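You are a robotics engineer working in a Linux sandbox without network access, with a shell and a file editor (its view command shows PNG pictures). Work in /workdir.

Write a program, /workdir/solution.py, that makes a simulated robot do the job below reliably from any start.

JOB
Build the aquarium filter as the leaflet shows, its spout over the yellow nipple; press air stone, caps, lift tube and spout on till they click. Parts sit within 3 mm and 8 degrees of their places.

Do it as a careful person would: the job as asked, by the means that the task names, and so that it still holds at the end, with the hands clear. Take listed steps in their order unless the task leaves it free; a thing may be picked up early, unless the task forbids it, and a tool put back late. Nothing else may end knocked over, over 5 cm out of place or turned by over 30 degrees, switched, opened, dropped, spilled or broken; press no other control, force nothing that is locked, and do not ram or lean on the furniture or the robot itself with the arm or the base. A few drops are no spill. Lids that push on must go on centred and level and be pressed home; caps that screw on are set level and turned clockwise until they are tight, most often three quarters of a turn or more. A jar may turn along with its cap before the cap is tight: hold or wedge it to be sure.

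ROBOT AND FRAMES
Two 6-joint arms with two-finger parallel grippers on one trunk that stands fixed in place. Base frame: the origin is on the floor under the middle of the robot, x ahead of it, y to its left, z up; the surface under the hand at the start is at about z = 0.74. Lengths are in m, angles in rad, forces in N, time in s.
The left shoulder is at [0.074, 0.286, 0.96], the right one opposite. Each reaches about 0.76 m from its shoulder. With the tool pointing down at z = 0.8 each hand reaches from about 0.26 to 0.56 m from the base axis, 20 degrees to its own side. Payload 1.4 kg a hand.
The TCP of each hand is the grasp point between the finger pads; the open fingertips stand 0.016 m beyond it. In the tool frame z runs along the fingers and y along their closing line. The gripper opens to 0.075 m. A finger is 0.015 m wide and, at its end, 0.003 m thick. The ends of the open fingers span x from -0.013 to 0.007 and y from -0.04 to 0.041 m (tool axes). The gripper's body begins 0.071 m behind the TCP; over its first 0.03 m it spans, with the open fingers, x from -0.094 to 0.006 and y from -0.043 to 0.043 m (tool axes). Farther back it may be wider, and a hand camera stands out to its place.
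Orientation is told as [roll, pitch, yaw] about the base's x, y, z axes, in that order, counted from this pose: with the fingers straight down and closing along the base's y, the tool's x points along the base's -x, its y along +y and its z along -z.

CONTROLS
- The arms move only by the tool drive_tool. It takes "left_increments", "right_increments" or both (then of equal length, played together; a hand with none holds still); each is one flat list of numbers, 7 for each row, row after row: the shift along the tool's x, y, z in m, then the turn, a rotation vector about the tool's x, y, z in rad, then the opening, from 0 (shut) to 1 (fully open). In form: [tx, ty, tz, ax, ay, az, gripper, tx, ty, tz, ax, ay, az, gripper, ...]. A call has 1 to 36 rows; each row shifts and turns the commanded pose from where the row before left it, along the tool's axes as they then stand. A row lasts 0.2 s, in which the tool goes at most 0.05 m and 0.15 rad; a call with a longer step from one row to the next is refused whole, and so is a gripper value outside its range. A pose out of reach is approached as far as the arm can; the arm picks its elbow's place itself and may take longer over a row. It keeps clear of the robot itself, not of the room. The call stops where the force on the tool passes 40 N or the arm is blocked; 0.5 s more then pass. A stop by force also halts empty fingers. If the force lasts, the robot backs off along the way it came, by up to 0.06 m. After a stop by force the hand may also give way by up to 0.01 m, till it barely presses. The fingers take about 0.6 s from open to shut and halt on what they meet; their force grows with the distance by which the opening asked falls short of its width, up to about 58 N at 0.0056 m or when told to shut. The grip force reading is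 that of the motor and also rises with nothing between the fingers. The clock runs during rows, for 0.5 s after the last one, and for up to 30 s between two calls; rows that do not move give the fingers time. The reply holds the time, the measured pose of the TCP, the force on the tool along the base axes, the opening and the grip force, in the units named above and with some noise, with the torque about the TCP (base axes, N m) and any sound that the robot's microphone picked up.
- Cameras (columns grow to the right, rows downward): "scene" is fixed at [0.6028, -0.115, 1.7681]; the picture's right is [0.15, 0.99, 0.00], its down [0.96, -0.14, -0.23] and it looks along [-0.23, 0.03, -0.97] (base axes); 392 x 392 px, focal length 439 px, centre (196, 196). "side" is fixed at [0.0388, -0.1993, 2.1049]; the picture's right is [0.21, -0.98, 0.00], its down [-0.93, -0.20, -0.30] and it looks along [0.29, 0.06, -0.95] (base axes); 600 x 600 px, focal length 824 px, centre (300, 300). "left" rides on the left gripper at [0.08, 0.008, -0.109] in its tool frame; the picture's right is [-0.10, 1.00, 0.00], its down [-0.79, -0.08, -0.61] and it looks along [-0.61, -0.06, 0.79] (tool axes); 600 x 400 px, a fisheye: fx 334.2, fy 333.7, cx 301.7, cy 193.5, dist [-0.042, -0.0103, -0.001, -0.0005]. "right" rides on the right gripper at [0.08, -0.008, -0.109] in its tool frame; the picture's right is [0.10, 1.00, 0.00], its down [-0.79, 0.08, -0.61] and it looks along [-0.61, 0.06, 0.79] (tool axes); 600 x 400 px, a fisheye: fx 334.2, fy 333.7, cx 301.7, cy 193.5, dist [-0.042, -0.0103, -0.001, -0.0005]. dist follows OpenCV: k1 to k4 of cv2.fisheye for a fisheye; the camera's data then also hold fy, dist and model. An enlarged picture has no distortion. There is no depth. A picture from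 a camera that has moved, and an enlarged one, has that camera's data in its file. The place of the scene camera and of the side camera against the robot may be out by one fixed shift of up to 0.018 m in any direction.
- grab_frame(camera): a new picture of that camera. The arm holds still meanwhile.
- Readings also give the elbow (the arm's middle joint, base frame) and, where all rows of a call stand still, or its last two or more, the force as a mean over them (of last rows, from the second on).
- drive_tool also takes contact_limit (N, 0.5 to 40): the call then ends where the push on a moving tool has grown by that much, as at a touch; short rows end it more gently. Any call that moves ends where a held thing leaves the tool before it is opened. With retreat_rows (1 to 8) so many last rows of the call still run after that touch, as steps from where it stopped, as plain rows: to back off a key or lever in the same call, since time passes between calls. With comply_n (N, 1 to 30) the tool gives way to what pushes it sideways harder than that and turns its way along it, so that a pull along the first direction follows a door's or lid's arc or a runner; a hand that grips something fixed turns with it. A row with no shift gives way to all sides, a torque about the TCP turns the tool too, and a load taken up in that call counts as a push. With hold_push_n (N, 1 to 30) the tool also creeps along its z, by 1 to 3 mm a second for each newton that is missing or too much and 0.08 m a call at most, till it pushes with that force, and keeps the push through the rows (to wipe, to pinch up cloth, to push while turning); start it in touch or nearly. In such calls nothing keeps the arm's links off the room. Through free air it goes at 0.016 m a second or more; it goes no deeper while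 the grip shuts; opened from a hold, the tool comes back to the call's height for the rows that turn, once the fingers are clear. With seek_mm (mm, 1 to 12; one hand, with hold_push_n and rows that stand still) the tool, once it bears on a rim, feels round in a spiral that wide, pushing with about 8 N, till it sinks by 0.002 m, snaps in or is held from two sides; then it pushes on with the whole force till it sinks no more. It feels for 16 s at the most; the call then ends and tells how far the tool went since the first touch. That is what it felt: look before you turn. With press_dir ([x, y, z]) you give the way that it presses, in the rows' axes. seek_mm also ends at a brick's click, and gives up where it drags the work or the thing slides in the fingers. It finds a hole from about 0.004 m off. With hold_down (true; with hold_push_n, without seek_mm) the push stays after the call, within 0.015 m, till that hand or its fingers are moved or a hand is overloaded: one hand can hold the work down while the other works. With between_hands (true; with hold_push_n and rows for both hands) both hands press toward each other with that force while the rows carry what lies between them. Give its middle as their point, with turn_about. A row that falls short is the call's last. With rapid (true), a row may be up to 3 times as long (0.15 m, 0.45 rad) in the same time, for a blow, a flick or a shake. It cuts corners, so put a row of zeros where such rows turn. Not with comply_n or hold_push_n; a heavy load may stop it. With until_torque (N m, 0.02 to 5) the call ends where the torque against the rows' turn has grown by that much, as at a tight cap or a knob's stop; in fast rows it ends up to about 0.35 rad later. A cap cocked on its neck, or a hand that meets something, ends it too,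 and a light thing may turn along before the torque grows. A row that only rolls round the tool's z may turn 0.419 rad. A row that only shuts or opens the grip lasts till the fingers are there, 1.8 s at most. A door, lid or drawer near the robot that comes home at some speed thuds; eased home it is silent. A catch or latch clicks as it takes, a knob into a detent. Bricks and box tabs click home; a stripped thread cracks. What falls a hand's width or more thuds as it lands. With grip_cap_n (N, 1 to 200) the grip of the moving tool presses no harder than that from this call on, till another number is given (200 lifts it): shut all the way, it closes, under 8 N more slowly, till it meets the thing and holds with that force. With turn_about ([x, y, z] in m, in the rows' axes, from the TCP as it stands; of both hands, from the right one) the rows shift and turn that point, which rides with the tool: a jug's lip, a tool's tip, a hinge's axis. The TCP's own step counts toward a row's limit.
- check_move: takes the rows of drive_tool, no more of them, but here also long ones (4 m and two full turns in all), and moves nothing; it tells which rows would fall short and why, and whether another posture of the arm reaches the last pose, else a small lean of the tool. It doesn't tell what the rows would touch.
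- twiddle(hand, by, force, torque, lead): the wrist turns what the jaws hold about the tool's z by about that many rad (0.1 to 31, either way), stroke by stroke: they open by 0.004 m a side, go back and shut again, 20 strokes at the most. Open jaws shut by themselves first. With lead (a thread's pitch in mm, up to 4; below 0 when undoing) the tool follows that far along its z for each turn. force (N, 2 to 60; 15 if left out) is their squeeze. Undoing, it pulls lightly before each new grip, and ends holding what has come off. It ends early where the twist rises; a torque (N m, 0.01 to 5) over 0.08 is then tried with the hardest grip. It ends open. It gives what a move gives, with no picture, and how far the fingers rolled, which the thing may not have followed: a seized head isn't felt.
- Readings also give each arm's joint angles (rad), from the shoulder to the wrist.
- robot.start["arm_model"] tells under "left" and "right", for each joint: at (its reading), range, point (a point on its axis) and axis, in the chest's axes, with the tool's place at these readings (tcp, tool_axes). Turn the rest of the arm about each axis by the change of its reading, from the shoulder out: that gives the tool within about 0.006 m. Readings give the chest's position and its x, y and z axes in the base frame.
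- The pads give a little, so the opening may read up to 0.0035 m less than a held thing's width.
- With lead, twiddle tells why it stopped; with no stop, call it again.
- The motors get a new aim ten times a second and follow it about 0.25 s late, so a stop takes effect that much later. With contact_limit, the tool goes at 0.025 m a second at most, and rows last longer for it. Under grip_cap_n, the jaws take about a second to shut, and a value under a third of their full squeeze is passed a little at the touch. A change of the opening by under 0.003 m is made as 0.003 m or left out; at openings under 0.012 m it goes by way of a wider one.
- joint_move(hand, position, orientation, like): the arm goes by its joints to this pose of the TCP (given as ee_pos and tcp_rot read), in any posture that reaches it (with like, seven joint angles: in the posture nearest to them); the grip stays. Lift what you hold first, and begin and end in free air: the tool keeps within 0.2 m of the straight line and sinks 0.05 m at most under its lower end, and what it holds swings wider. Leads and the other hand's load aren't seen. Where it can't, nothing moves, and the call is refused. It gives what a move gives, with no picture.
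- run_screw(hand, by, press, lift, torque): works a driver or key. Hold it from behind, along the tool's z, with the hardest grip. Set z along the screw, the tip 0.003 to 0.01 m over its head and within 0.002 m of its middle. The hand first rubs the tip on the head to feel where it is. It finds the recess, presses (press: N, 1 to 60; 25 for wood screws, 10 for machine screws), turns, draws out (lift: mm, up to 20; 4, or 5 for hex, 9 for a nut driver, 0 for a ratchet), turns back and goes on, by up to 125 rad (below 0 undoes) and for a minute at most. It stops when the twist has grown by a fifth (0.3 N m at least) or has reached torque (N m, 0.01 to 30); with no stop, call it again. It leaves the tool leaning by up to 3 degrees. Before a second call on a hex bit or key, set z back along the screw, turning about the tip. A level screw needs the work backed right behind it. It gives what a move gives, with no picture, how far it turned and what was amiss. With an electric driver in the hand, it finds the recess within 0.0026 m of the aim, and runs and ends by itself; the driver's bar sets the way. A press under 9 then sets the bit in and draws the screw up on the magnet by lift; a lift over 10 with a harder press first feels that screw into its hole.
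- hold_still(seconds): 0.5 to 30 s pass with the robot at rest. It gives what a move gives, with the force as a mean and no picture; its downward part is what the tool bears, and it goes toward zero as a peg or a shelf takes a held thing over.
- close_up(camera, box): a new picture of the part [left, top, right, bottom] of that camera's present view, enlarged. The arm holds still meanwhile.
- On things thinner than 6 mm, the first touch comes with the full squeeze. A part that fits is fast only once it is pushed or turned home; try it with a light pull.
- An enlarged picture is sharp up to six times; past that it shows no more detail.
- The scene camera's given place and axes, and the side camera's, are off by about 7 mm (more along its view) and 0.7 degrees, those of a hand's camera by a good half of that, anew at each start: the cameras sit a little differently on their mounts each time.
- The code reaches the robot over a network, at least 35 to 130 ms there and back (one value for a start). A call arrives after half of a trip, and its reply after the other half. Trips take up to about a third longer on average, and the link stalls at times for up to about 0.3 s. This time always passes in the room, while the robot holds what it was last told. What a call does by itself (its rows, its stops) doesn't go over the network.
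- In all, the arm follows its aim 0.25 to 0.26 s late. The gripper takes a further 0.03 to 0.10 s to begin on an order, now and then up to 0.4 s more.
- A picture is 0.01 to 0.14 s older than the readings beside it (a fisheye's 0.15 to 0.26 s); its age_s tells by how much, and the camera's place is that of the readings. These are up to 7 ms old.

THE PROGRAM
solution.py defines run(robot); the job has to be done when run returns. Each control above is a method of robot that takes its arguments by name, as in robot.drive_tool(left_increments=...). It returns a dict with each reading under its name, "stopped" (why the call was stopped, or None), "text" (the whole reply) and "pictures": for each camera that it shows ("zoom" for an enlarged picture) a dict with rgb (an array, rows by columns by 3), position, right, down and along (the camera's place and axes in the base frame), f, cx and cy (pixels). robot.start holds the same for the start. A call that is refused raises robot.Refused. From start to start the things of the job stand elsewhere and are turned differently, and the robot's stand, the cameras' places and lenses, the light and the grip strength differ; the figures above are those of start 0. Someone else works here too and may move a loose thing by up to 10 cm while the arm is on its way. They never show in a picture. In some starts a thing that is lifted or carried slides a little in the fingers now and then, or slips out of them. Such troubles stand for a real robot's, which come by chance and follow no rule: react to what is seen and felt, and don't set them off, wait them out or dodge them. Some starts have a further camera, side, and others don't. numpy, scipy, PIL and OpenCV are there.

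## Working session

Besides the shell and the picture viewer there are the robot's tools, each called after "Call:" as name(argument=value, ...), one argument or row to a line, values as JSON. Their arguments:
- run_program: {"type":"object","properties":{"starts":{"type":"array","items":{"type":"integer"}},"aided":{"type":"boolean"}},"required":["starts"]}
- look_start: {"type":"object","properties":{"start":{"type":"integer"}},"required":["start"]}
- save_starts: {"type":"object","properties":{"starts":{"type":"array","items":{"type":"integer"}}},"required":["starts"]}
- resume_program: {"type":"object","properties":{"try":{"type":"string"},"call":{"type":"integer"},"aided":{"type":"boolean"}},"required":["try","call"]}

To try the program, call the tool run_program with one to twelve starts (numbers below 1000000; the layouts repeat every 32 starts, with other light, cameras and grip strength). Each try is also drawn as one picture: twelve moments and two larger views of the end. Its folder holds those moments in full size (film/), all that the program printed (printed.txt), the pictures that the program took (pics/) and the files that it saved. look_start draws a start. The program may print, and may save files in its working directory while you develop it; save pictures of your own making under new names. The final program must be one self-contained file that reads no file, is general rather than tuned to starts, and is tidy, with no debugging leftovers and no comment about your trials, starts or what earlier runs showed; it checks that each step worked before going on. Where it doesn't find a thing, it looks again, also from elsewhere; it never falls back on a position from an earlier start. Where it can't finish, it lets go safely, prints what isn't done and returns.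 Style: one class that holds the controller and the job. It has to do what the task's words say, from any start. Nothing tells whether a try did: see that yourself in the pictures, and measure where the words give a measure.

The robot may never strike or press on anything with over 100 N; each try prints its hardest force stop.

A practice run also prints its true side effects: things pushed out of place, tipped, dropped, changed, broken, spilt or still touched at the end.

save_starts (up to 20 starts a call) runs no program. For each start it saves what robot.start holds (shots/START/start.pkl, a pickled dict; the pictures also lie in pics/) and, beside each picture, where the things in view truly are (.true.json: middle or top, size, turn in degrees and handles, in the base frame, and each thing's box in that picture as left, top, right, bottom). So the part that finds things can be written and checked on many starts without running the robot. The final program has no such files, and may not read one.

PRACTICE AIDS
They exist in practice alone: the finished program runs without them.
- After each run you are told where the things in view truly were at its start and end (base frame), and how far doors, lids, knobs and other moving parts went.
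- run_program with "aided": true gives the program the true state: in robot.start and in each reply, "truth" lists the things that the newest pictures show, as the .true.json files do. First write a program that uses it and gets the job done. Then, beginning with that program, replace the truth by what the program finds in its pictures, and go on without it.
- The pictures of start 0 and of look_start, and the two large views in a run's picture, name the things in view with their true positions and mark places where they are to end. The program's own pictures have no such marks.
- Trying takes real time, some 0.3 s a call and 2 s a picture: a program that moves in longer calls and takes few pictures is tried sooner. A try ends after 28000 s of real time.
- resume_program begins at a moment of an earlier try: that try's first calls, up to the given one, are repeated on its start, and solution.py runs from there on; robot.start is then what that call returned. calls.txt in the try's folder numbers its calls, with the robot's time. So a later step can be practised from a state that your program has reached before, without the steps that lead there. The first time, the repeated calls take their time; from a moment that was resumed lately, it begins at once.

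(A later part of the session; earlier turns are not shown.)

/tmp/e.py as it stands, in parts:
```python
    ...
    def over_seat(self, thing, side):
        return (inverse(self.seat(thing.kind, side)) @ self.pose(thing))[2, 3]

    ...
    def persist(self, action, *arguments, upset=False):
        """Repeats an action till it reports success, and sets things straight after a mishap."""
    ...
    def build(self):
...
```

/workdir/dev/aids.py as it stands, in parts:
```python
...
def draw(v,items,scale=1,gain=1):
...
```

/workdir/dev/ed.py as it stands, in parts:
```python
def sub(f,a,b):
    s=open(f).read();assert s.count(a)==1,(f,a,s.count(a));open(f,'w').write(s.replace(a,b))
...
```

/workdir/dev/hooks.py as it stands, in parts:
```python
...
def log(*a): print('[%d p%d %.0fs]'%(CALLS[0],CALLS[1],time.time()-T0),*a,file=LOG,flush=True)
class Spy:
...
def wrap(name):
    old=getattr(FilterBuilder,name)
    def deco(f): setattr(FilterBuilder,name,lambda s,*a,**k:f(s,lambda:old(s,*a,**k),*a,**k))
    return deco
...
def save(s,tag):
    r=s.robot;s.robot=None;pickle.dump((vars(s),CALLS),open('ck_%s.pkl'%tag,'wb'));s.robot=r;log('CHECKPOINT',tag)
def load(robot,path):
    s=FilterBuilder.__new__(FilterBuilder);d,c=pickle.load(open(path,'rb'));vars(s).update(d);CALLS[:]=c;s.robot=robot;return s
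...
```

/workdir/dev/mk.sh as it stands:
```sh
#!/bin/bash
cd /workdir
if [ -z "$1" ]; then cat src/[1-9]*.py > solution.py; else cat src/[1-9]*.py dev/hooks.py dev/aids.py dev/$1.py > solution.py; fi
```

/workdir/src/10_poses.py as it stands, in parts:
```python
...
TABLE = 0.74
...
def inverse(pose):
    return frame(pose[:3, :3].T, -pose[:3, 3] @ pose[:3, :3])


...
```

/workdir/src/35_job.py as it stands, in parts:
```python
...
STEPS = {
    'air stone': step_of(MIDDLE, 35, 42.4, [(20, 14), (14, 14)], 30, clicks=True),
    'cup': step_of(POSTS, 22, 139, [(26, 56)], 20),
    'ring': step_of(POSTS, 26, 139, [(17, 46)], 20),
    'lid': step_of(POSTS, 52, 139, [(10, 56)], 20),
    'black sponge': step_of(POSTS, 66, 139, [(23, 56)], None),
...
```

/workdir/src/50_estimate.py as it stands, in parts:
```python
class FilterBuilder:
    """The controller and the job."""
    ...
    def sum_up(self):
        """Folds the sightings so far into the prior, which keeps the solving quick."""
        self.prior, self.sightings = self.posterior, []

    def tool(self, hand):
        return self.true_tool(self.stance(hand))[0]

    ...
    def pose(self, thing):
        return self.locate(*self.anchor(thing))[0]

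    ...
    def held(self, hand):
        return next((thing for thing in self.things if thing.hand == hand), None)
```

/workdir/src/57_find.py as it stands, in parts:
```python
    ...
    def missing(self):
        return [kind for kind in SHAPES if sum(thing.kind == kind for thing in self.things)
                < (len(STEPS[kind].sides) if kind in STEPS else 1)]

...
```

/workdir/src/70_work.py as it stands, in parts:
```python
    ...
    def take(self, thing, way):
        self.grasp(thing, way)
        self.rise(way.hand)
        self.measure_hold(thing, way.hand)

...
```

```bash
cd /workdir && cat src/70_work.py src/80_build.py; cat dev/hooks.py dev/aids.py dev/lib.py dev/x1.py
```

```text
    # ------------------------------------------------------------ looking from here and there

    def look(self, camera, points=None):
        view = self.picture(camera, points) or self.picture(camera)
        self.observe(view, self.things)
        return view

    def survey(self, hand):
        """Looks over the table from several postures, which teaches the arm's errors."""
        side, views = SIDE[hand], []
        middle = self.pose(self.base)[1, 3] / 2 if self.things else 0.0
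        for x, y, z, heading, tilt, lean in SURVEY:
            turn = rz(side * heading) @ ry(-tilt) @ rx(side * lean) @ FINGERS_DOWN
            q = self.joints_for(hand, frame(turn, (x, middle + side * y, TABLE + z)))
            self.travel(hand, np.clip(q, JOINT_LOW + 0.1, JOINT_HIGH - 0.1), WIDEST)
            views.append(self.picture(hand))
            self.register(views[-1])
        self.park(hand)
        return views

    def face(self, hand, points, own=None, apart=()):
        """Brings a hand's camera to where it sees most of the points, and not as these eyes do."""
        whole, world, middle = self.cameras[hand], self.obstacles(hand), points.mean(0)
        points = points[::len(points) // 40 + 1]
        hulls, corners = self.arm_hulls(OTHER[hand], False), np.vstack(gripper_corners(WIDEST))
        best = np.inf, self.arms[hand].q
        for heading, dip, distance in itertools.product(
                np.radians(np.arange(-140, 141, 20)), (0.4, 0.7, 1.0, 1.3), (0.22, 0.3, 0.4)):
            turn = rz(heading) @ ry(dip - 0.91) @ FINGERS_DOWN
            tool = frame(turn, middle - turn @ moved(whole.mount, distance * UP))
            q, pose = self.joints_for(hand, tool), tool @ whole.mount
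            cost = strain(q) + 3 * distance + 0.5 * dip + sum(
                (pose[:3, 2] @ (middle - eye) / norm(middle - eye)) ** 4 for eye in apart)
            if (cost < best[0] and free_height(tool, corners) > 0.05
                    and moved(tool, corners)[:, 0].min() > 0.15
                    and hand_room(hand, q, tool, WIDEST, world) > 0.029):
                view = Record(**{**vars(whole), 'pose': pose,
                                 'screens': [planes @ pose for planes in hulls]})
                cost += 3 * (1 - self.in_sight(view, points, own).mean())
                best = min(best, (cost, q), key=lambda choice: choice[0])
        self.travel(hand, best[1], WIDEST)

    # ------------------------------------------------------------ handling

    def lose(self, thing, why):
        self.forget(thing)
        raise RuntimeError(f'the {thing.kind} {why}')

    def make_sure(self, thing, view):
        """Follows a resting thing that was nudged, and gives up one that is gone."""
        for doubt in (2 * MM, 6 * MM):
            if doubts(view, thing):
                self.lay(thing, self.pose(thing), doubt)
                self.observe(view, self.things)
        if denies(view, thing):
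            self.lose(thing, 'is not where it was')

    def grasp(self, thing, way):
        hand, step = way.hand, STEPS[thing.kind]
        self.park(OTHER[hand])
        self.travel(hand, self.joints_for(hand, raised(self.pose(thing) @ way.hold, HOVER)), way.gape)
        for height, tolerance, points in ((0.018, 3 * MM, None), (0.005, 2 * MM, self.skin(thing))):
            view = self.look(hand, points)
            self.make_sure(self.base if thing.built else thing, view)
            for other in self.others(thing):
                near = norm((self.pose(other) - self.pose(thing))[:3, 3]) < 0.2
                if near and not other.built and denies(view, other, 0.1, 0.7):
                    self.lose(other, 'is not where it was')
            tool = self.pose(thing) @ way.hold
            if self.room_at(hand, tool, way.gape, self.obstacles(hand, thing)) < -MM:
                raise RuntimeError(f'the {thing.kind} is hemmed in')
            self.settle(hand, raised(tool, height), tolerance)
        self.settle(hand, self.pose(thing) @ way.hold, MM)
        self.set_fingers(hand, 0 if step.squeeze else way.grip.width - 2.6 * MM,
                         grip_cap_n=step.squeeze or 200)
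        if abs(self.arms[hand].opening + MM - way.grip.width) > 4 * MM:
            self.lose(thing, 'was missed')
        off = untwist(inverse(self.tool(hand)) @ self.pose(thing) @ way.hold) * (1, 0, 1, 0, 1, 0)
        self.expect(thing, self.tool(hand) @ twist(off) @ inverse(way.hold),
                    (MM, 0.4 * MM, MM, 0.015, 0.02, 0.015), hand)
        thing.way = way

    def take(self, thing, way):
        self.grasp(thing, way)
        self.rise(way.hand)
        self.measure_hold(thing, way.hand)

    def rise(self, hand, height=HOVER):
        self.straight(hand, raised(self.tool(hand), height))

    def gripped(self, thing):
        return self.arms[thing.hand].opening > 0.6 * thing.way.grip.width

    def measure_hold(self, thing, camera, more=np.zeros((0, 3))):
        """Looks how a thing sits in the fingers, where it may have slid."""
        if not self.gripped(thing):
            self.lose(thing, 'slipped out')
        view = self.look(camera, np.vstack([self.skin(thing), more]))
        for slide in (2 * MM, 6 * MM):
            if doubts(view, thing):
                self.expect(thing, self.pose(thing), (slide, 0.5 * MM, slide, 0.02, 30 * slide, 0.02),
                            thing.hand)
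                self.observe(view, self.things)
        if camera == thing.hand and denies(view, thing):
            raise RuntimeError(f'the {thing.kind} is not seen in the hand')
        return view

    def tool_to_put(self, thing, pose):
        """The tool's pose that brings the thing in it to a pose, with the least spin."""
        now = self.pose(thing)
        if thing.kind != 'spout':
            turn = pose[:3, :3].T @ now[:3, :3]
            pose = pose @ frame(rz(np.arctan2(turn[1, 0] - turn[0, 1], turn[0, 0] + turn[1, 1])))
        return pose @ inverse(now) @ self.tool(thing.hand)

    def bring(self, thing, pose, tolerance):
        foot = (inverse(self.tool(thing.hand)) @ self.pose(thing))[:3, 3]
        return self.settle(thing.hand, self.tool_to_put(thing, pose), tolerance, foot, 0.3)

    def put_down(self, thing, way, rest):
        hand = thing.hand
        self.travel(hand, self.joints_for(hand, raised(way.tool, HOVER)))
        self.look(hand)
        self.bring(thing, raised(rest, 0.006), 3 * MM)
        self.straight(hand, self.tool_to_put(thing, raised(rest, -MM)), free=False)
        pose = self.pose(thing)
        self.set_fingers(hand, way.gape)
        self.lay(thing, frame(rest[:3, :3], (*pose[:2, 3], rest[2, 3])), 5 * MM)
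        self.rise(hand)
        self.make_sure(thing, self.look(hand))

    def put_away(self, thing):
        """Frees a hand by putting its thing down at a spare place."""
        hand, place = thing.hand, self.pose(thing)[:3, 3] - self.pose(self.base)[:3, 3]
        self.park(OTHER[hand])
        if norm(place[:2]) < POST_SPACING + 0.015:
            self.rise(hand, max(STEPS[thing.kind].entry + 0.015 - place[2], MM))
        best, rest = Record(cost=np.inf), None
        for stop in self.stops(thing.kind, self.worlds(thing)):
            if stop.least[hand][thing.way.index] < best.cost:
                way = self.best_way(stop, hand, thing.way.index)
                best, rest = (way, stop.pose) if way.cost < best.cost else (best, rest)
        if rest is None:
            raise RuntimeError(f'there is no place for the {thing.kind}')
        self.put_down(thing, best, rest)

    def lean(self, hand, point, force, rows=3):
        """Pushes a point of the hand straight down with this force, and not at all sideways."""
        arm, mount = self.arms[hand], self.arm_mount(hand)
        slope = point_jacobian(hand, arm.q + self.joint_errors(hand, arm.q),
                               moved(inverse(mount), point))
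        arm.push = -force * mount[2, :3] @ slope
        aim = arm.q + arm.push / STIFFNESS
        self.drive(hand, joint_line(arm.aim, aim, max(rows, int(abs(aim - arm.aim).sum() / 0.09) + 1)))


    # ------------------------------------------------------------ building a part in

    def over_seat(self, thing, side):
        return (inverse(self.seat(thing.kind, side)) @ self.pose(thing))[2, 3]

    def line_up(self, thing, side, second_opinion):
        """Brings a held part just over what it goes on, by one hand's camera or by both."""
        hand, kind, depth = thing.hand, thing.kind, STEPS[thing.kind].depth
        self.bring(thing, raised(self.seat(kind, side), depth + 0.008), 1.5 * MM)
        zone = moved(raised(self.seat(kind, side), depth - 0.025), SKIN[kind][SKIN[kind][:, 2] < 0.04])
        view = self.measure_hold(thing, hand, zone)
        if second_opinion:
            self.face(OTHER[hand], zone + 0.02 * UP, thing, [view.pose[:3, 3]])
            self.look(OTHER[hand])
            self.measure_hold(thing, OTHER[hand], zone)
        self.bring(thing, raised(self.seat(kind, side), depth + 0.003),
                   0.5 * MM if second_opinion else MM)

    def lower(self, thing, side, height):
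        """Lets a held part down to a height over its seat; False if it catches on the way."""
        hand, step, nudges = thing.hand, STEPS[thing.kind], 0
        while self.over_seat(thing, side) > height + 1.5 * MM and nudges < 6:
            start = self.over_seat(thing, side)
            goal = max(start - (0.005 if start > step.depth - 0.008 else 0.02), height - MM)
            self.straight(hand, self.tool_to_put(thing, raised(self.seat(thing.kind, side), goal)),
                          0.3, free=False)
            stand = self.over_seat(thing, side)
            if start - stand < 0.3 * (start - goal):
                nudges += 1
                for force in (3, 7, 0):
                    self.lean(hand, self.pose(thing)[:3, 3], force)
                if stand - self.over_seat(thing, side) < MM:
                    break
        return self.over_seat(thing, side) < height + 4.5 * MM

    def set_on(self, thing, way, side):
        hand, step = thing.hand, STEPS[thing.kind]
        self.travel(hand, self.joints_for(hand, raised(way.tool, step.depth + 0.015)))
        for attempt in range(3):
            self.make_sure(self.base, self.look(hand))
            self.line_up(thing, side, step.clicks or attempt > 0)
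            if self.lower(thing, side, way.fall) or self.clicks:
                return
            self.rise(hand, step.depth + 0.015 - self.over_seat(thing, side))
        raise RuntimeError(f'the {thing.kind} does not go on')

    def press(self, thing):
        """Pushes a held part down till it clicks; only lightly where the arm stands badly for it."""
        hand = thing.hand
        most = press_limit(hand, self.arms[hand].q, self.pose(thing)[:3, 3])
        self.set_fingers(hand, 0, grip_cap_n=200)
        for force in np.linspace(10, most, 5) if most > 0.7 * FULL_PRESS else [8]:
            if not self.clicks:
                self.lean(hand, self.pose(thing)[:3, 3], force)
        self.lean(hand, self.pose(thing)[:3, 3], 0)

    def suppose_on(self, thing, side, height=0.0):
        self.expect(thing, raised(self.seat(thing.kind, side), height),
                    (MM, MM, 2.5 * MM, 0.02, 0.02, 0.05), built=True)
        self.placed[thing.kind, side] = thing

    def leave_on(self, thing, way, side):
        self.set_fingers(way.hand, way.gape)
        self.lay(self.base, self.pose(self.base), 2 * MM)
        self.suppose_on(thing, side)
        self.rise(way.hand)

    def inspect(self, thing, side, hand, match=POOR_MATCH):
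        """Looks where a part sits on the base, from elsewhere if need be; True if in its seat."""
        view, eyes, step = self.look(hand), [], STEPS[thing.kind]
        self.make_sure(self.base, view)
        if step.clicks and self.clicks:
            return True
        while not confirms(view, thing) and len(eyes) < 2:
            eyes.append(view.pose[:3, 3])
            self.park(OTHER[hand])
            self.face(hand, self.skin(thing), thing, eyes)
            view = self.look(hand)
        if not confirms(view, thing):
            covariance = self.uncertainty(view, thing)
            fits = [self.fit(view, thing, raised(self.seat(thing.kind, side), height), covariance)
                    for height in np.arange(0, step.depth + 0.004, 0.006)]
            best = max(filter(None, fits), key=lambda fit: fit.match, default=None)
            if best and best.match > GOOD_MATCH:
                self.suppose_on(thing, side, max(best.pose[2, 3] - TABLE - step.seat, 0))
                self.observe(view, self.things)
            elif not best or denies(view, thing, match):
                self.lose(thing, 'is not on the base')
        return not step.clicks and self.over_seat(thing, side) < 2.5 * MM

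    def build_in(self, kind, side):
        """Does the next thing that brings a part of this kind home on one side; True once it is."""
        self.sum_up()
        thing = self.placed.get((kind, side))
        if thing:
            site = self.site(kind, self.seat(kind, side), self.worlds(thing), seated=True, firm=0.3)
            move = self.best_move([site])
            if move.cost == np.inf:
                raise RuntimeError(f'no hand can push the {kind} home')
            self.grasp(thing, move.take)
            self.lower(thing, side, move.leave.fall)
        elif kind in self.missing():
            thing = self.add_thing(kind, self.seat(kind, side))
            self.suppose_on(thing, side)
            return self.inspect(thing, side, 'left' if side > 0 else 'right', GOOD_MATCH)
        else:
            thing = max((thing for thing in self.loose() if thing.kind == kind),
                        key=lambda thing: side * self.pose(thing)[:3, 3] @ self.pose(self.base)[:3, 1])
            move = self.plan(thing, side)
            if move.cost == np.inf:
                return self.make_room(thing)
            self.take(thing, move.take)
            if not move.goal.seated:
                self.put_down(thing, move.leave, move.goal.pose)
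                return False
            self.set_on(thing, move.leave, side)
        if STEPS[kind].clicks:
            self.press(thing)
        self.leave_on(thing, move.leave, side)
        return self.inspect(thing, side, move.leave.hand)

    def loose(self):
        return [thing for thing in self.others(self.base) if not thing.built]

    def move_aside(self, thing):
        move = self.plan(thing, STEPS[thing.kind].sides[0], aside=True)
        if move.cost < np.inf:
            self.take(thing, move.take)
            self.put_down(thing, move.leave, move.goal.pose)
        return move.cost < np.inf

    def make_room(self, thing):
        """Moves away the nearest neighbour of a part that no hand can take."""
        def distance(other):
            return norm((self.pose(other) - self.pose(thing))[:3, 3])

        if not any(self.move_aside(other) for other in sorted(self.loose(), key=distance)[1:]
                   if distance(other) < 0.13):
            self.lose(thing, 'is out of reach')
        return False

    def clear_behind(self):
        """Fetches out the parts that the growing filter would wall in."""
        if 'base' in self.missing():
            raise RuntimeError('the base is not found')
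        for thing in self.loose():
            later = self.taking_cost(thing, in_turn=True)
            if later > 4 and later > self.taking_cost(thing) + 1.5:
                self.move_aside(thing)
        return True

    # ------------------------------------------------------------ the job

    def free_hands(self):
        for hand, arm in self.arms.items():
            thing = self.held(hand)
            if thing and self.gripped(thing):
                self.put_away(thing)
            elif thing or self.tool(hand)[2, 3] < TABLE + 0.2:
                self.forget(thing)
                self.set_fingers(hand, min(arm.opening + GAPES[1], WIDEST))
                self.rise(hand)

    def persist(self, action, *arguments, upset=False):
        """Repeats an action till it reports success, and sets things straight after a mishap."""
        for _ in range(ATTEMPTS):
            try:
                if upset:
                    self.free_hands()
                    self.take_stock(thorough=not self.things or self.thuds)
                upset = self.thuds = False
                if action(*arguments):
                    return True
            except (RuntimeError, self.robot.Refused) as trouble:
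                print(f'Trying again: {trouble}.')
                upset = True
        return False

    def withdraw(self):
        self.free_hands()
        for hand in SIDE:
            self.park(hand)
        return True

    def build(self):
        for hand in SIDE:
            self.relax(hand)
        seats = [(kind, side) for kind, step in STEPS.items() for side in step.sides]
        going = self.persist(self.clear_behind, upset=True)
        while going and seats:
            self.clicks = 0
            going = self.persist(self.build_in, *seats[0])
            seats = seats[going:]
        self.persist(self.withdraw)
        print('Not done: ' + ', '.join(kind for kind, _ in seats) if seats else 'The filter is built.')


def run(robot):
    FilterBuilder(robot).build()

import pickle,time,glob,json,os,traceback
np.set_printoptions(precision=1,suppress=True,linewidth=190)
LOG=open('log.txt','w');REPL=open('replies.pkl','wb');T0=time.time();CALLS=[0,0]
def log(*a): print('[%d p%d %.0fs]'%(CALLS[0],CALLS[1],time.time()-T0),*a,file=LOG,flush=True)
class Spy:
    def __init__(s,r): s.r=r;s.start=r.start;s.Refused=r.Refused;s.truth=r.start.get('truth');s.last=r.start
    def __getattr__(s,n):
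        def f(**k):
            r=getattr(s.r,n)(**k);CALLS[0]+=1;CALLS[1]+=bool(r.get('pictures'))
            pickle.dump((CALLS[0],n,k,{**r,'truth':None,'pictures':{c:{a:b for a,b in p.items() if a!='rgb'} for c,p in (r.get('pictures') or {}).items()}}),REPL);REPL.flush()
            if r.get('truth'): s.truth=r['truth']
            if 'time' in r: s.last=r
            ex=[l for l in r['text'].split('\n') if not l.startswith(('left_','right_','time','chest','left joints','right joints'))]
            if r.get('stopped') or ex and not r.get('pictures'): log('   TEXT',n,r.get('stopped'),ex)
            return r
        return f
def wrap(name):
    old=getattr(FilterBuilder,name)
    def deco(f): setattr(FilterBuilder,name,lambda s,*a,**k:f(s,lambda:old(s,*a,**k),*a,**k))
    return deco
@wrap('look')
def _(s,go,camera,points=None,**k):
    A=s.tool(camera) if camera in SIDE else np.eye(4);v=go()
    if v is None: log('look',camera,'none');return v
    d=((s.tool(camera) if camera in SIDE else A)-A)[:3,3]*1e3
    log('look',camera,d,' '.join('%s%s:%.2f/%.0f%%/%.0f'%('*' if t.hand else '+' if t.built else '',t.kind[:4],f.match,f.share*100,f.strain) for t in s.things for f in [v.fits.get(id(t))] if f and (t.hand or t is s.base or f.match<.5 or f.strain>25 or points is not None and not t.built)))
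    cv2.imwrite('v%03d.jpg'%CALLS[1],draw(v,[(t.kind,s.pose(t)) for t in s.things],1,190));return v
@wrap('settle')
def _(s,go,*a,**k):
    n=CALLS[0];r=go();log('  settle tol %.1f miss %.1f in %d'%(a[2]*1e3,r*1e3,CALLS[0]-n));return r
def save(s,tag):
    r=s.robot;s.robot=None;pickle.dump((vars(s),CALLS),open('ck_%s.pkl'%tag,'wb'));s.robot=r;log('CHECKPOINT',tag)
def load(robot,path):
    s=FilterBuilder.__new__(FilterBuilder);d,c=pickle.load(open(path,'rb'));vars(s).update(d);CALLS[:]=c;s.robot=robot;return s
def rel_truth(s,kind):
    s.robot.grab_frame(camera='scene');L=fix_truth(s.robot.truth);b=np.array([t for t in L if 'base' in t['name']][0]['centre']);b[2]=.74
    return [((np.array(t['centre'])-b)*1e3,t['tilt'],t['foot_top_z']) for t in L if NAMES[t['name']]==kind and norm((t['centre']-b)[:2])<.075],b*1e3
VIEWS=open('views.pkl','wb');KEEP=[True]
@wrap('prepared')
def _(s,go,camera,picture):
    if KEEP[0]: pickle.dump((camera,{**picture,'rgb':cv2.imencode('.png',np.uint8(np.round(picture['rgb'])))[1]},{h:(a.q,a.heading,a.opening) for h,a in s.arms.items()}),VIEWS);VIEWS.flush()
    return go()
NAMES={'green media cup':'cup','ceramic filter ring':'ring','green cup lid':'lid','coarse black sponge':'black sponge','fine blue sponge':'blue sponge','black end cap':'cap','blue air stone':'air stone','clear lift tube':'lift tube','green outlet spout':'spout','weighted filter base':'base'}
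def tposes(t):
    kind=NAMES[t['name']];y=np.radians(t['yaw']);tl=np.radians(t['tilt']);out=[]
    Rs=[np.eye(3)] if not tl else [ry(tl),ry(-tl)] if kind!='spout' else [rx(a*tl)@rz(c+b) for a in(1,-1) for c in(1.57,-1.57) for b in(.175,-.175)]
    for R in Rs:
        R=rz(y)@R@rz({'spout':-np.pi/2,'base':np.pi/2}.get(kind,0))
        if kind=='spout' and R[2,0]<-0.01: continue
        T=frame(R,np.array(t['centre'])-R@[-0.0098 if kind=='spout' else 0,0,t['size'][2]/2])
        if not tl: T[2,3]=.74
        out.append(T)
    return kind,out
def shot_truth(s):
    T={}
    for f in glob.glob(f'/workdir/shots/{s}/pics/*.true.json'):
        for t in json.load(open(f))['things']: T[t['name'],tuple(t['centre'])]=t
    return fix_truth(T.values())
def fix_truth(L):
    L=list({(t['name'],tuple(t['centre'])):t for t in L}.values());out=[t for t in L if t['name'] in NAMES]
    if not any('base' in t['name'] for t in out):
        t=[t for t in L if 'soap' in t['name'] or 'seed' in t['name']][0]
        out.append(dict(name='weighted filter base',centre=[t['centre'][0]+(.13 if 'soap' in t['name'] else .03),t['centre'][1]-.515,.81],yaw=-90,tilt=0,size=[.19,.08,.139]))
    return out
def draw(v,items,scale=1,gain=1):
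    im=cv2.resize((v.rgb[...,::-1]*gain).clip(0,255).astype(np.uint8),None,fx=scale,fy=scale,interpolation=cv2.INTER_CUBIC)
    for kind,T in items:
        M=inverse(v.pose)@T;cam=inverse(M)[:3,3]
        if M[2,3]<.01: continue
        X=shape_edges(SHAPES[kind],cam,norm(cam)/v.focal[0]*6/scale);uv,n=edge_lines(v,M,X)
        for p,s in zip((uv+.5)*scale-.5,X['outline']):
            if abs(p).max()<5000: cv2.circle(im,(int(round(p[0])),int(round(p[1]))),1,(0,0,255) if s else (0,255,255),-1)
    return im
def tpose(t):
    k,Ts=tposes(t);return k,Ts[0 if len(Ts)==1 or k=='lift tube' else 1]
import glob,pickle,sys,time,json,os
for _f in sorted(glob.glob('/workdir/src/[1-9]*.py')): pass
_src=''.join(open(_f).read() for _f in sorted(glob.glob('/workdir/src/[1-9]*.py')))
open('/tmp/all.py','w').write(_src)
exec(compile(_src,'/tmp/all.py','exec'))
sys.path.append('/workdir/dev')
from mont import mont
np.set_printoptions(precision=3,suppress=True,linewidth=190)
exec(open('/workdir/dev/aids.py').read())
RESUME='/workdir/runs/012_start0/ck_blac1.pkl'
def run(robot):
    robot=Spy(robot)
    if RESUME: B=load(robot,RESUME)
    else:
        B=FilterBuilder(robot)
        for t in fix_truth(robot.start['truth']):
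            k,T=tpose(t)
            if k=='air stone': T[2,3]=.747
            th=B.add_thing(k,T)
        for h in SIDE: B.relax(h)
        for h in SIDE: B.park(h)
        for c in B.fixed_cameras: v=B.mosaic(c);B.register(v);cv2.imwrite('mosaic_%s.jpg'%c,draw(v,[(t.kind,B.pose(t)) for t in B.things],1,190))
        for h in SIDE: B.survey(h);log(h,B.values[B.errors[h]]*1e3)
    for k,side in [(k,s) for k,step in STEPS.items() for s in ((1,-1) if step.count==2 else (0,))][sum(t.built for t in B.things):]:
            step=STEPS[k];B.sum_up();save(B,k[:4].strip()+str(side))
            th=max([t for t in B.things if t.kind==k and not t.built],key=lambda t:B.pose(t)[1,3]*side)
            while True:
                m=B.plan(th,B.seat(k,side));log('PLAN',k,m.cost,m.take.hand,m.rest is not None,'tilts',np.degrees(np.arccos([-m.take.tool[2,2],-m.leave.tool[2,2]])),getattr(m.leave,'fall',0));B.take(th,m.take);log('width',B.arms[m.take.hand].opening)
                if m.rest is None: break
                B.put_down(th,m.leave,m.rest)
            h=th.hand;w=m.leave;up=step.entry-step.seat;arm=B.arms[h]
            at=lambda z:raised(B.seat(k,side),z)
            Z=lambda:(inverse(at(0))@B.pose(th))[2,3]
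            def rep(tag): log('   ',tag,(inverse(at(0))@B.pose(th))[:3,3]*1e3,'tilt',np.degrees(B.pose(th)[:2,2]),'F',arm.force,'w %.4f'%arm.opening)
            B.travel(h,B.joints_for(h,raised(w.tool,up+.015)));B.look(h);rep('hover')
            B.bring(th,at(up+.008),1.5*MM)
            zone=moved(at(up-.025),SKIN[k][SKIN[k][:,2]<.04])
            v=B.measure_hold(th,h,zone);rep('own')
            if step.clicks:
                B.face(OTHER[h],zone+.02*UP,th,[v.pose[:3,3]]);B.look(OTHER[h]);B.measure_hold(th,OTHER[h],zone);rep('other')
            B.bring(th,at(up+.003),.5*MM if step.clicks else MM);rep('aligned')
            if step.clicks: log(rel_truth(B,k))
            while Z()>w.fall+1.5*MM:
                z=Z();goal=max(z-(.005 if z>up-.008 else .02),w.fall-MM)
                B.straight(h,B.tool_to_put(th,at(goal)),.3,False);rep('to %.0f'%(goal*1e3))
                if z-Z()<.3*(z-goal): break
            if step.clicks:
                B.look(OTHER[h],B.skin(th));B.set_fingers(h,0,grip_cap_n=200);n=B.clicks
                for F in(4,10,15,19,22,25,28):
                    B.lean(h,B.pose(th)[:3,3],F);rep('press %d'%F)
                    if B.clicks>n or abs(arm.aim-arm.q)[3:].max()*(F+3)/F>.34: break
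                B.lean(h,B.pose(th)[:3,3],0);rep('relaxed')
            B.set_fingers(h,w.grip.gape);B.lay(B.base,B.pose(B.base),2*MM);B.expect(th,at(0),(MM,MM,3*MM,.02,.02,.05),built=True)
            B.straight(h,raised(B.tool(h),.03));B.look(h);rep('placed');log(rel_truth(B,k))
    for h in SIDE: B.park(h)
```

```bash
cd /workdir && cat dev/ed.py && cat > dev/x5.py <<'EOF'
RESUME=None
def P(s,t): return (s.pose(t)[:3,3]-(0,0,TABLE))*1e3
def REL(s,t): return (inverse(s.pose(s.base))@s.pose(t))[:3,3]*1e3
def print(*a): log('PRINT',*a); __import__('builtins').print('[%d]'%CALLS[0],*a)
@wrap('plan')
def _(s,go,thing,side,aside=False):
    t=time.time();m=go()
    if m.cost<np.inf: log('PLAN',thing.kind,side,P(s,thing),'cost %.1f'%m.cost,m.take.hand,'seat' if m.goal.seated else 'RELAY %s'%(m.goal.pose[:3,3]*1e3),'tilts',np.degrees(np.arccos([-m.take.tool[2,2],-m.leave.tool[2,2]])),'fall',m.leave.fall,'w %.1f'%(m.take.grip.width*1e3),'%.1fs'%(time.time()-t))
    else: log('PLAN',thing.kind,side,P(s,thing),'NONE')
    return m
@wrap('lean')
def _(s,go,hand,point,force,*a,**k):
    r=go();t=s.held(hand);log('  lean %.0f'%force,REL(s,t) if t else '','F',s.arms[hand].force,'clicks',s.clicks);return r
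@wrap('lower')
def _(s,go,thing,side,height):
    a=REL(s,thing);r=go();log('  lower',thing.kind,a,'->',REL(s,thing),'tilt',np.degrees(s.pose(thing)[:2,2]),'over %.1f'%(s.over_seat(thing,side)*1e3),r);return r
@wrap('grasp')
def _(s,go,thing,way):
    r=go();log('  grasp',thing.kind,way.hand,'w %.1f'%(s.arms[way.hand].opening*1e3));return r
@wrap('inspect')
def _(s,go,thing,side,*a,**k):
    r=go();log('INSPECT',thing.kind,side,REL(s,thing),r);return r
@wrap('take_stock')
def _(s,go,*a,**k):
    log('STOCK',a,k);r=go();KEEP[0]=False;log('STOCK done; missing',s.missing(),' '.join('%s%s'%(t.kind,P(s,t).round()) for t in s.things if not t.built));return r
@wrap('mosaic')
def _(s,go,camera):
    v=go();cv2.imwrite('m%03d_%s.jpg'%(CALLS[1],camera),draw(v,[(t.kind,s.pose(t)) for t in s.things],1,190));return v
@wrap('persist')
def _(s,go,action,*a,**k):
    if a and not(RESUME and a==s.at): s.at=a;s.sum_up();save(s,a[0][:5].strip()+str(a[1]))
    return go()
def run(robot):
    robot=Spy(robot)
    try:
        if RESUME:
            B=load(robot,RESUME)
            seats=[(kind,side) for kind,step in STEPS.items() for side in step.sides]
            for seat in seats[seats.index(B.at):][:COUNT]:
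                B.clicks=0
                if not B.persist(B.build_in,*seat): break
            B.persist(B.withdraw)
        else: FilterBuilder(robot).build()
    except Exception: log(traceback.format_exc());raise
    log('END')
COUNT=99
EOF
dev/mk.sh x5 && cd /tmp && time python3 -c "
import sys; sys.path.insert(0,'/workdir'); import solution" 
```

```text
def sub(f,a,b):
    s=open(f).read();assert s.count(a)==1,(f,a,s.count(a));open(f,'w').write(s.replace(a,b))
def between(f,a,b,new):
    s=open(f).read();i=s.index(a);j=s.index(b,i) if b else len(s);open(f,'w').write(s[:i]+new+s[j:])
real	0m1.651s
user	0m1.516s
sys	0m0.110s
```

Call:
run_program(
  starts=[64,65,66,67],
)

```text
start 64: the program crashed; ended at 2 s after 2 calls; force stops 0; side effects: none; picture: runs/018_start64/film.png
truly, at the start (base frame, m): green media cup middle [0.549, 0.071, 0.758], turned -92.0 degrees; ceramic filter ring middle [0.341, 0.164, 0.752], turned 55.0 degrees; green cup lid middle [0.599, 0.232, 0.747], turned -97.0 degrees; coarse black sponge middle [0.383, -0.101, 0.757], turned -92.0 degrees; fine blue sponge middle [0.465, 0.075, 0.752], turned -55.0 degrees; green media cup middle [0.36, -0.417, 0.758], turned -64.0 degrees; ceramic filter ring middle [0.593, -0.179, 0.752], turned -88.0 degrees; green cup lid middle [0.27, 0.076, 0.747], turned -74.0 degrees; coarse black sponge middle [0.315, -0.214, 0.757], turned 158.0 degrees; fine blue sponge middle [0.333, -0.306, 0.752], turned -83.0 degrees; black end cap middle [0.36, 0.028, 0.748], turned -26.0 degrees; black end cap middle [0.584, -0.241, 0.748], turned -56.0 degrees; blue air stone middle [0.405, -0.324, 0.747], turned 0.0 degrees; clear lift tube middle [0.49, -0.309, 0.755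], turned -75.0 degrees; green outlet spout middle [0.575, -0.345, 0.755], turned 158.0 degrees; weighted filter base middle [0.48, -0.11, 0.81], turned -90.0 degrees
truly, at the end (base frame, m): green media cup middle [0.549, 0.071, 0.758], turned -92.0 degrees; ceramic filter ring middle [0.341, 0.164, 0.752], turned 55.0 degrees; green cup lid middle [0.599, 0.232, 0.747], turned -97.0 degrees; coarse black sponge middle [0.383, -0.101, 0.757], turned -92.0 degrees; fine blue sponge middle [0.465, 0.075, 0.752], turned -55.0 degrees; green media cup middle [0.36, -0.417, 0.758], turned -64.0 degrees; ceramic filter ring middle [0.593, -0.179, 0.752], turned -88.0 degrees; green cup lid middle [0.27, 0.076, 0.747], turned -74.0 degrees; coarse black sponge middle [0.315, -0.214, 0.757], turned 158.0 degrees; fine blue sponge middle [0.333, -0.306, 0.752], turned -83.0 degrees; black end cap middle [0.36, 0.028, 0.748], turned -26.0 degrees; black end cap middle [0.584, -0.241, 0.748], turned -56.0 degrees; blue air stone middle [0.405, -0.324, 0.747], turned 0.0 degrees; clear lift tube middle [0.49, -0.309, 0.755], turned -75.0 degrees; green outlet spout middle [0.575, -0.345, 0.755], turned 158.0 degrees; weighted filter base middle [0.48, -0.11, 0.81], turned -90.0 degrees
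Traceback (most recent call last):
  File "solution.py", line 2032, in run
    else: FilterBuilder(robot).build()
          ~~~~~~~~~~~~~~~~~~~~~~~~~~^^
  File "solution.py", line 1903, in build
    going = self.persist(self.clear_behind, upset=True)
  File "solution.py", line 1933, in <lambda>
    def deco(f): setattr(FilterBuilder,name,lambda s,*a,**k:f(s,lambda:old(s,*a,**k),*a,**k))
                                                            ~^^^^^^^^^^^^^^^^^^^^^^^^^^^^^^^
  File "solution.py", line 2021, in _
    return go()
  File "solution.py", line 1933, in <lambda>
    def deco(f): setattr(FilterBuilder,name,lambda s,*a,**k:f(s,lambda:old(s,*a,**k),*a,**k))
                                                                       ~~~^^^^^^^^^^
  File "solution.py", line 1884, in persist
    self.take_stock(thorough=not self.things or self.thuds)
    ~~~~~~~~~~~~~~~^^^^^^^^^^^^^^^^^^^^^^^^^^^^^^^^^^^^^^^^
  File "solution.py", line 1933, in <lambda>
    def deco(f): setattr(FilterBuilder,name,lambda s,*a,**k:f(s,lambda:old(s,*a,**k),*a,**k))
                                                            ~^^^^^^^^^^^^^^^^^^^^^^^^^^^^^^^
  File "solution.py", line 2014, in _
    log('STOCK',a,k);r=go();KEEP[0]=False;log('STOCK done; missing',s.missing(),' '.join('%s%s'%(t.kind,P(s,t).round()) for t in s.things if not t.built));return r
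    ~~~^^^^^^^^^^^^^
  File "solution.py", line 1918, in log
    def log(*a): print('[%d p%d %.0fs]'%(CALLS[0],CALLS[1],time.time()-T0),*a,file=LOG,flush=True)
                 ~~~~~^^^^^^^^^^^^^^^^^^^^^^^^^^^^^^^^^^^^^^^^^^^^^^^^^^^^^^^^^^^^^^^^^^^^^^^^^^^^
TypeError: print() got an unexpected keyword argument 'file'

During handling of the above exception, another exception occurred:

Traceback (most recent call last):
  File "solution.py", line 2033, in run
    except Exception: log(traceback.format_exc());raise
                      ~~~^^^^^^^^^^^^^^^^^^^^^^^^
  File "solution.py", line 1918, in log
    def log(*a): print('[%d p%d %.0fs]'%(CALLS[0],CALLS[1],time.time()-T0),*a,file=LOG,flush=True)
                 ~~~~~^^^^^^^^^^^^^^^^^^^^^^^^^^^^^^^^^^^^^^^^^^^^^^^^^^^^^^^^^^^^^^^^^^^^^^^^^^^^
TypeError: print() got an unexpected keyword argument 'file'

start 65: the program crashed; ended at 2 s after 2 calls; force stops 0; side effects: none; picture: runs/018_start65/film.png
truly, at the start (base frame, m): green media cup middle [0.584, 0.224, 0.758], turned -94.0 degrees; ceramic filter ring middle [0.696, 0.173, 0.752], turned 48.0 degrees; green cup lid middle [0.349, 0.078, 0.747], turned 125.0 degrees; coarse black sponge middle [0.581, 0.005, 0.757], turned 153.0 degrees; fine blue sponge middle [0.476, 0.161, 0.752], turned 42.0 degrees; green media cup middle [0.57, -0.433, 0.758], turned 65.0 degrees; ceramic filter ring middle [0.376, -0.213, 0.752], turned 8.0 degrees; green cup lid middle [0.377, -0.338, 0.747], turned 148.0 degrees; coarse black sponge middle [0.349, -0.434, 0.757], turned 124.0 degrees; fine blue sponge middle [0.493, -0.325, 0.752], turned -60.0 degrees; black end cap middle [0.402, -0.001, 0.748], turned -178.0 degrees; black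 end cap middle [0.299, -0.353, 0.748], turned 62.0 degrees; blue air stone middle [0.326, 0.168, 0.747], turned 6.0 degrees; clear lift tube middle [0.32, -0.089, 0.755], turned 109.0 degrees; green outlet spout middle [0.46, -0.434, 0.755], turned -3.0 degrees; lavender soap middle [0.35, 0.405, 0.75], turned -86.0 degrees
truly, at the end (base frame, m): green media cup middle [0.584, 0.224, 0.758], turned -94.0 degrees; ceramic filter ring middle [0.696, 0.173, 0.752], turned 48.0 degrees; green cup lid middle [0.349, 0.078, 0.747], turned 125.0 degrees; coarse black sponge middle [0.581, 0.005, 0.757], turned 153.0 degrees; fine blue sponge middle [0.476, 0.161, 0.752], turned 42.0 degrees; green media cup middle [0.57, -0.433, 0.758], turned 65.0 degrees; ceramic filter ring middle [0.376, -0.213, 0.752], turned 8.0 degrees; green cup lid middle [0.377, -0.338, 0.747], turned 148.0 degrees; coarse black sponge middle [0.349, -0.434, 0.757], turned 124.0 degrees; fine blue sponge middle [0.493, -0.325, 0.752], turned -60.0 degrees; black end cap middle [0.402, -0.001, 0.748], turned -178.0 degrees; black end cap middle [0.299, -0.353, 0.748], turned 62.0 degrees; blue air stone middle [0.326, 0.168, 0.747], turned 6.0 degrees; clear lift tube middle [0.32, -0.089, 0.755], turned 109.0 degrees; green outlet spout middle [0.46, -0.434, 0.755], turned -3.0 degrees; lavender soap middle [0.35, 0.405, 0.75], turned -86.0 degrees
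Traceback (most recent call last):
  File "solution.py", line 2032, in run
    else: FilterBuilder(robot).build()
          ~~~~~~~~~~~~~~~~~~~~~~~~~~^^
  File "solution.py", line 1903, in build
    going = self.persist(self.clear_behind, upset=True)
  File "solution.py", line 1933, in <lambda>
    def deco(f): setattr(FilterBuilder,name,lambda s,*a,**k:f(s,lambda:old(s,*a,**k),*a,**k))
                                                            ~^^^^^^^^^^^^^^^^^^^^^^^^^^^^^^^
  File "solution.py", line 2021, in _
    return go()
  File "solution.py", line 1933, in <lambda>
    def deco(f): setattr(FilterBuilder,name,lambda s,*a,**k:f(s,lambda:old(s,*a,**k),*a,**k))
                                                                       ~~~^^^^^^^^^^
  File "solution.py", line 1884, in persist
    self.take_stock(thorough=not self.things or self.thuds)
    ~~~~~~~~~~~~~~~^^^^^^^^^^^^^^^^^^^^^^^^^^^^^^^^^^^^^^^^
  File "solution.py", line 1933, in <lambda>
    def deco(f): setattr(FilterBuilder,name,lambda s,*a,**k:f(s,lambda:old(s,*a,**k),*a,**k))
                                                            ~^^^^^^^^^^^^^^^^^^^^^^^^^^^^^^^
  File "solution.py", line 2014, in _
    log('STOCK',a,k);r=go();KEEP[0]=False;log('STOCK done; missing',s.missing(),' '.join('%s%s'%(t.kind,P(s,t).round()) for t in s.things if not t.built));return r
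    ~~~^^^^^^^^^^^^^
  File "solution.py", line 1918, in log
    def log(*a): print('[%d p%d %.0fs]'%(CALLS[0],CALLS[1],time.time()-T0),*a,file=LOG,flush=True)
                 ~~~~~^^^^^^^^^^^^^^^^^^^^^^^^^^^^^^^^^^^^^^^^^^^^^^^^^^^^^^^^^^^^^^^^^^^^^^^^^^^^
TypeError: print() got an unexpected keyword argument 'file'

During handling of the above exception, another exception occurred:

Traceback (most recent call last):
  File "solution.py", line 2033, in run
    except Exception: log(traceback.format_exc());raise
                      ~~~^^^^^^^^^^^^^^^^^^^^^^^^
  File "solution.py", line 1918, in log
    def log(*a): print('[%d p%d %.0fs]'%(CALLS[0],CALLS[1],time.time()-T0),*a,file=LOG,flush=True)
                 ~~~~~^^^^^^^^^^^^^^^^^^^^^^^^^^^^^^^^^^^^^^^^^^^^^^^^^^^^^^^^^^^^^^^^^^^^^^^^^^^^
TypeError: print() got an unexpected keyword argument 'file'

start 66: the program crashed; ended at 2 s after 2 calls; force stops 0; side effects: none; picture: runs/018_start66/film.png
truly, at the start (base frame, m): green media cup middle [0.581, 0.113, 0.758], turned 14.0 degrees; ceramic filter ring middle [0.457, 0.351, 0.752], turned 27.0 degrees; green cup lid middle [0.327, 0.392, 0.747], turned 48.0 degrees; coarse black sponge middle [0.393, 0.063, 0.757], turned -3.0 degrees; fine blue sponge middle [0.466, 0.429, 0.752], turned -100.0 degrees; green media cup middle [0.514, -0.046, 0.758], turned -2.0 degrees; ceramic filter ring middle [0.332, -0.235, 0.752], turned -48.0 degrees; green cup lid middle [0.279, 0.189, 0.747], turned -152.0 degrees; coarse black sponge middle [0.483, -0.226, 0.757], turned 105.0 degrees; fine blue sponge middle [0.502, -0.122, 0.752], turned -164.0 degrees; black end cap middle [0.38, -0.005, 0.748], turned 108.0 degrees; black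 end cap middle [0.299, -0.146, 0.748], turned 29.0 degrees; blue air stone middle [0.395, 0.337, 0.747], turned 140.0 degrees; clear lift tube middle [0.272, 0.108, 0.754], turned -139.0 degrees; green outlet spout middle [0.601, -0.172, 0.755], turned 13.0 degrees; weighted filter base middle [0.48, 0.09, 0.81], turned -90.0 degrees
truly, at the end (base frame, m): green media cup middle [0.581, 0.113, 0.758], turned 14.0 degrees; ceramic filter ring middle [0.457, 0.351, 0.752], turned 27.0 degrees; green cup lid middle [0.327, 0.392, 0.747], turned 48.0 degrees; coarse black sponge middle [0.393, 0.063, 0.757], turned -3.0 degrees; fine blue sponge middle [0.466, 0.429, 0.752], turned -100.0 degrees; green media cup middle [0.514, -0.046, 0.758], turned -2.0 degrees; ceramic filter ring middle [0.332, -0.235, 0.752], turned -48.0 degrees; green cup lid middle [0.279, 0.189, 0.747], turned -152.0 degrees; coarse black sponge middle [0.483, -0.226, 0.757], turned 105.0 degrees; fine blue sponge middle [0.502, -0.122, 0.752], turned -164.0 degrees; black end cap middle [0.38, -0.005, 0.748], turned 108.0 degrees; black end cap middle [0.299, -0.146, 0.748], turned 29.0 degrees; blue air stone middle [0.395, 0.337, 0.747], turned 140.0 degrees; clear lift tube middle [0.272, 0.108, 0.754], turned -139.0 degrees; green outlet spout middle [0.601, -0.172, 0.755], turned 13.0 degrees; weighted filter base middle [0.48, 0.09, 0.81], turned -90.0 degrees
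Traceback (most recent call last):
  File "solution.py", line 2032, in run
    else: FilterBuilder(robot).build()
          ~~~~~~~~~~~~~~~~~~~~~~~~~~^^
  File "solution.py", line 1903, in build
    going = self.persist(self.clear_behind, upset=True)
  File "solution.py", line 1933, in <lambda>
    def deco(f): setattr(FilterBuilder,name,lambda s,*a,**k:f(s,lambda:old(s,*a,**k),*a,**k))
                                                            ~^^^^^^^^^^^^^^^^^^^^^^^^^^^^^^^
  File "solution.py", line 2021, in _
    return go()
  File "solution.py", line 1933, in <lambda>
    def deco(f): setattr(FilterBuilder,name,lambda s,*a,**k:f(s,lambda:old(s,*a,**k),*a,**k))
                                                                       ~~~^^^^^^^^^^
  File "solution.py", line 1884, in persist
    self.take_stock(thorough=not self.things or self.thuds)
    ~~~~~~~~~~~~~~~^^^^^^^^^^^^^^^^^^^^^^^^^^^^^^^^^^^^^^^^
  File "solution.py", line 1933, in <lambda>
    def deco(f): setattr(FilterBuilder,name,lambda s,*a,**k:f(s,lambda:old(s,*a,**k),*a,**k))
                                                            ~^^^^^^^^^^^^^^^^^^^^^^^^^^^^^^^
  File "solution.py", line 2014, in _
    log('STOCK',a,k);r=go();KEEP[0]=False;log('STOCK done; missing',s.missing(),' '.join('%s%s'%(t.kind,P(s,t).round()) for t in s.things if not t.built));return r
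    ~~~^^^^^^^^^^^^^
  File "solution.py", line 1918, in log
    def log(*a): print('[%d p%d %.0fs]'%(CALLS[0],CALLS[1],time.time()-T0),*a,file=LOG,flush=True)
                 ~~~~~^^^^^^^^^^^^^^^^^^^^^^^^^^^^^^^^^^^^^^^^^^^^^^^^^^^^^^^^^^^^^^^^^^^^^^^^^^^^
TypeError: print() got an unexpected keyword argument 'file'

During handling of the above exception, another exception occurred:

Traceback (most recent call last):
  File "solution.py", line 2033, in run
    except Exception: log(traceback.format_exc());raise
                      ~~~^^^^^^^^^^^^^^^^^^^^^^^^
  File "solution.py", line 1918, in log
    def log(*a): print('[%d p%d %.0fs]'%(CALLS[0],CALLS[1],time.time()-T0),*a,file=LOG,flush=True)
                 ~~~~~^^^^^^^^^^^^^^^^^^^^^^^^^^^^^^^^^^^^^^^^^^^^^^^^^^^^^^^^^^^^^^^^^^^^^^^^^^^^
TypeError: print() got an unexpected keyword argument 'file'

start 67: the program crashed; ended at 2 s after 2 calls; force stops 0; side effects: none; picture: runs/018_start67/film.png
truly, at the start (base frame, m): green media cup middle [0.362, 0.143, 0.758], turned -94.0 degrees; ceramic filter ring middle [0.575, 0.287, 0.752], turned 92.0 degrees; green cup lid middle [0.451, 0.183, 0.747], turned -38.0 degrees; coarse black sponge middle [0.617, 0.067, 0.757], turned 4.0 degrees; fine blue sponge middle [0.45, 0.365, 0.752], turned 44.0 degrees; green media cup middle [0.711, -0.326, 0.758], turned 138.0 degrees; ceramic filter ring middle [0.542, -0.177, 0.752], turned 172.0 degrees; green cup lid middle [0.517, -0.303, 0.747], turned -4.0 degrees; coarse black sponge middle [0.43, -0.159, 0.757], turned 132.0 degrees; fine blue sponge middle [0.618, -0.177, 0.752], turned 102.0 degrees; black end cap middle [0.361, 0.244, 0.748], turned -7.0 degrees; black end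 cap middle [0.384, -0.265, 0.748], turned 119.0 degrees; blue air stone middle [0.418, -0.051, 0.747], turned 141.0 degrees; clear lift tube middle [0.676, 0.268, 0.755], turned -86.0 degrees; green outlet spout middle [0.411, 0.056, 0.755], turned 115.0 degrees; weighted filter base middle [0.53, -0.01, 0.81], turned -90.0 degrees
truly, at the end (base frame, m): green media cup middle [0.362, 0.143, 0.758], turned -94.0 degrees; ceramic filter ring middle [0.575, 0.287, 0.752], turned 92.0 degrees; green cup lid middle [0.451, 0.183, 0.747], turned -38.0 degrees; coarse black sponge middle [0.617, 0.067, 0.757], turned 4.0 degrees; fine blue sponge middle [0.45, 0.365, 0.752], turned 44.0 degrees; green media cup middle [0.711, -0.326, 0.758], turned 138.0 degrees; ceramic filter ring middle [0.542, -0.177, 0.752], turned 172.0 degrees; green cup lid middle [0.517, -0.303, 0.747], turned -4.0 degrees; coarse black sponge middle [0.43, -0.159, 0.757], turned 132.0 degrees; fine blue sponge middle [0.618, -0.177, 0.752], turned 102.0 degrees; black end cap middle [0.361, 0.244, 0.748], turned -7.0 degrees; black end cap middle [0.384, -0.265, 0.748], turned 119.0 degrees; blue air stone middle [0.418, -0.051, 0.747], turned 141.0 degrees; clear lift tube middle [0.676, 0.268, 0.755], turned -86.0 degrees; green outlet spout middle [0.411, 0.056, 0.755], turned 115.0 degrees; weighted filter base middle [0.53, -0.01, 0.81], turned -90.0 degrees
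Traceback (most recent call last):
  File "solution.py", line 2032, in run
    else: FilterBuilder(robot).build()
          ~~~~~~~~~~~~~~~~~~~~~~~~~~^^
  File "solution.py", line 1903, in build
    going = self.persist(self.clear_behind, upset=True)
  File "solution.py", line 1933, in <lambda>
    def deco(f): setattr(FilterBuilder,name,lambda s,*a,**k:f(s,lambda:old(s,*a,**k),*a,**k))
                                                            ~^^^^^^^^^^^^^^^^^^^^^^^^^^^^^^^
  File "solution.py", line 2021, in _
    return go()
  File "solution.py", line 1933, in <lambda>
    def deco(f): setattr(FilterBuilder,name,lambda s,*a,**k:f(s,lambda:old(s,*a,**k),*a,**k))
                                                                       ~~~^^^^^^^^^^
  File "solution.py", line 1884, in persist
    self.take_stock(thorough=not self.things or self.thuds)
    ~~~~~~~~~~~~~~~^^^^^^^^^^^^^^^^^^^^^^^^^^^^^^^^^^^^^^^^
  File "solution.py", line 1933, in <lambda>
    def deco(f): setattr(FilterBuilder,name,lambda s,*a,**k:f(s,lambda:old(s,*a,**k),*a,**k))
                                                            ~^^^^^^^^^^^^^^^^^^^^^^^^^^^^^^^
  File "solution.py", line 2014, in _
    log('STOCK',a,k);r=go();KEEP[0]=False;log('STOCK done; missing',s.missing(),' '.join('%s%s'%(t.kind,P(s,t).round()) for t in s.things if not t.built));return r
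    ~~~^^^^^^^^^^^^^
  File "solution.py", line 1918, in log
    def log(*a): print('[%d p%d %.0fs]'%(CALLS[0],CALLS[1],time.time()-T0),*a,file=LOG,flush=True)
                 ~~~~~^^^^^^^^^^^^^^^^^^^^^^^^^^^^^^^^^^^^^^^^^^^^^^^^^^^^^^^^^^^^^^^^^^^^^^^^^^^^
TypeError: print() got an unexpected keyword argument 'file'

During handling of the above exception, another exception occurred:

Traceback (most recent call last):
  File "solution.py", line 2033, in run
    except Exception: log(traceback.format_exc());raise
                      ~~~^^^^^^^^^^^^^^^^^^^^^^^^
  File "solution.py", line 1918, in log
    def log(*a): print('[%d p%d %.0fs]'%(CALLS[0],CALLS[1],time.time()-T0),*a,file=LOG,flush=True)
                 ~~~~~^^^^^^^^^^^^^^^^^^^^^^^^^^^^^^^^^^^^^^^^^^^^^^^^^^^^^^^^^^^^^^^^^^^^^^^^^^^^
TypeError: print() got an unexpected keyword argument 'file'
```

```bash
cd /workdir && python3 - <<'EOF'
exec(open('/workdir/dev/ed.py').read())
sub('dev/hooks.py',"def log(*a): print(","import builtins\ndef log(*a): builtins.print(")
sub('dev/x5.py',"log(traceback.format_exc());raise","log(traceback.format_exc());builtins.print('EXCEPTION')")
sub('dev/x5.py',"def print(*a): log('PRINT',*a); __import__('builtins').print('[%d]'%CALLS[0],*a)","def print(*a): log('PRINT',*a)")
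EOF
dev/mk.sh x5
```

```text
(no output)
```

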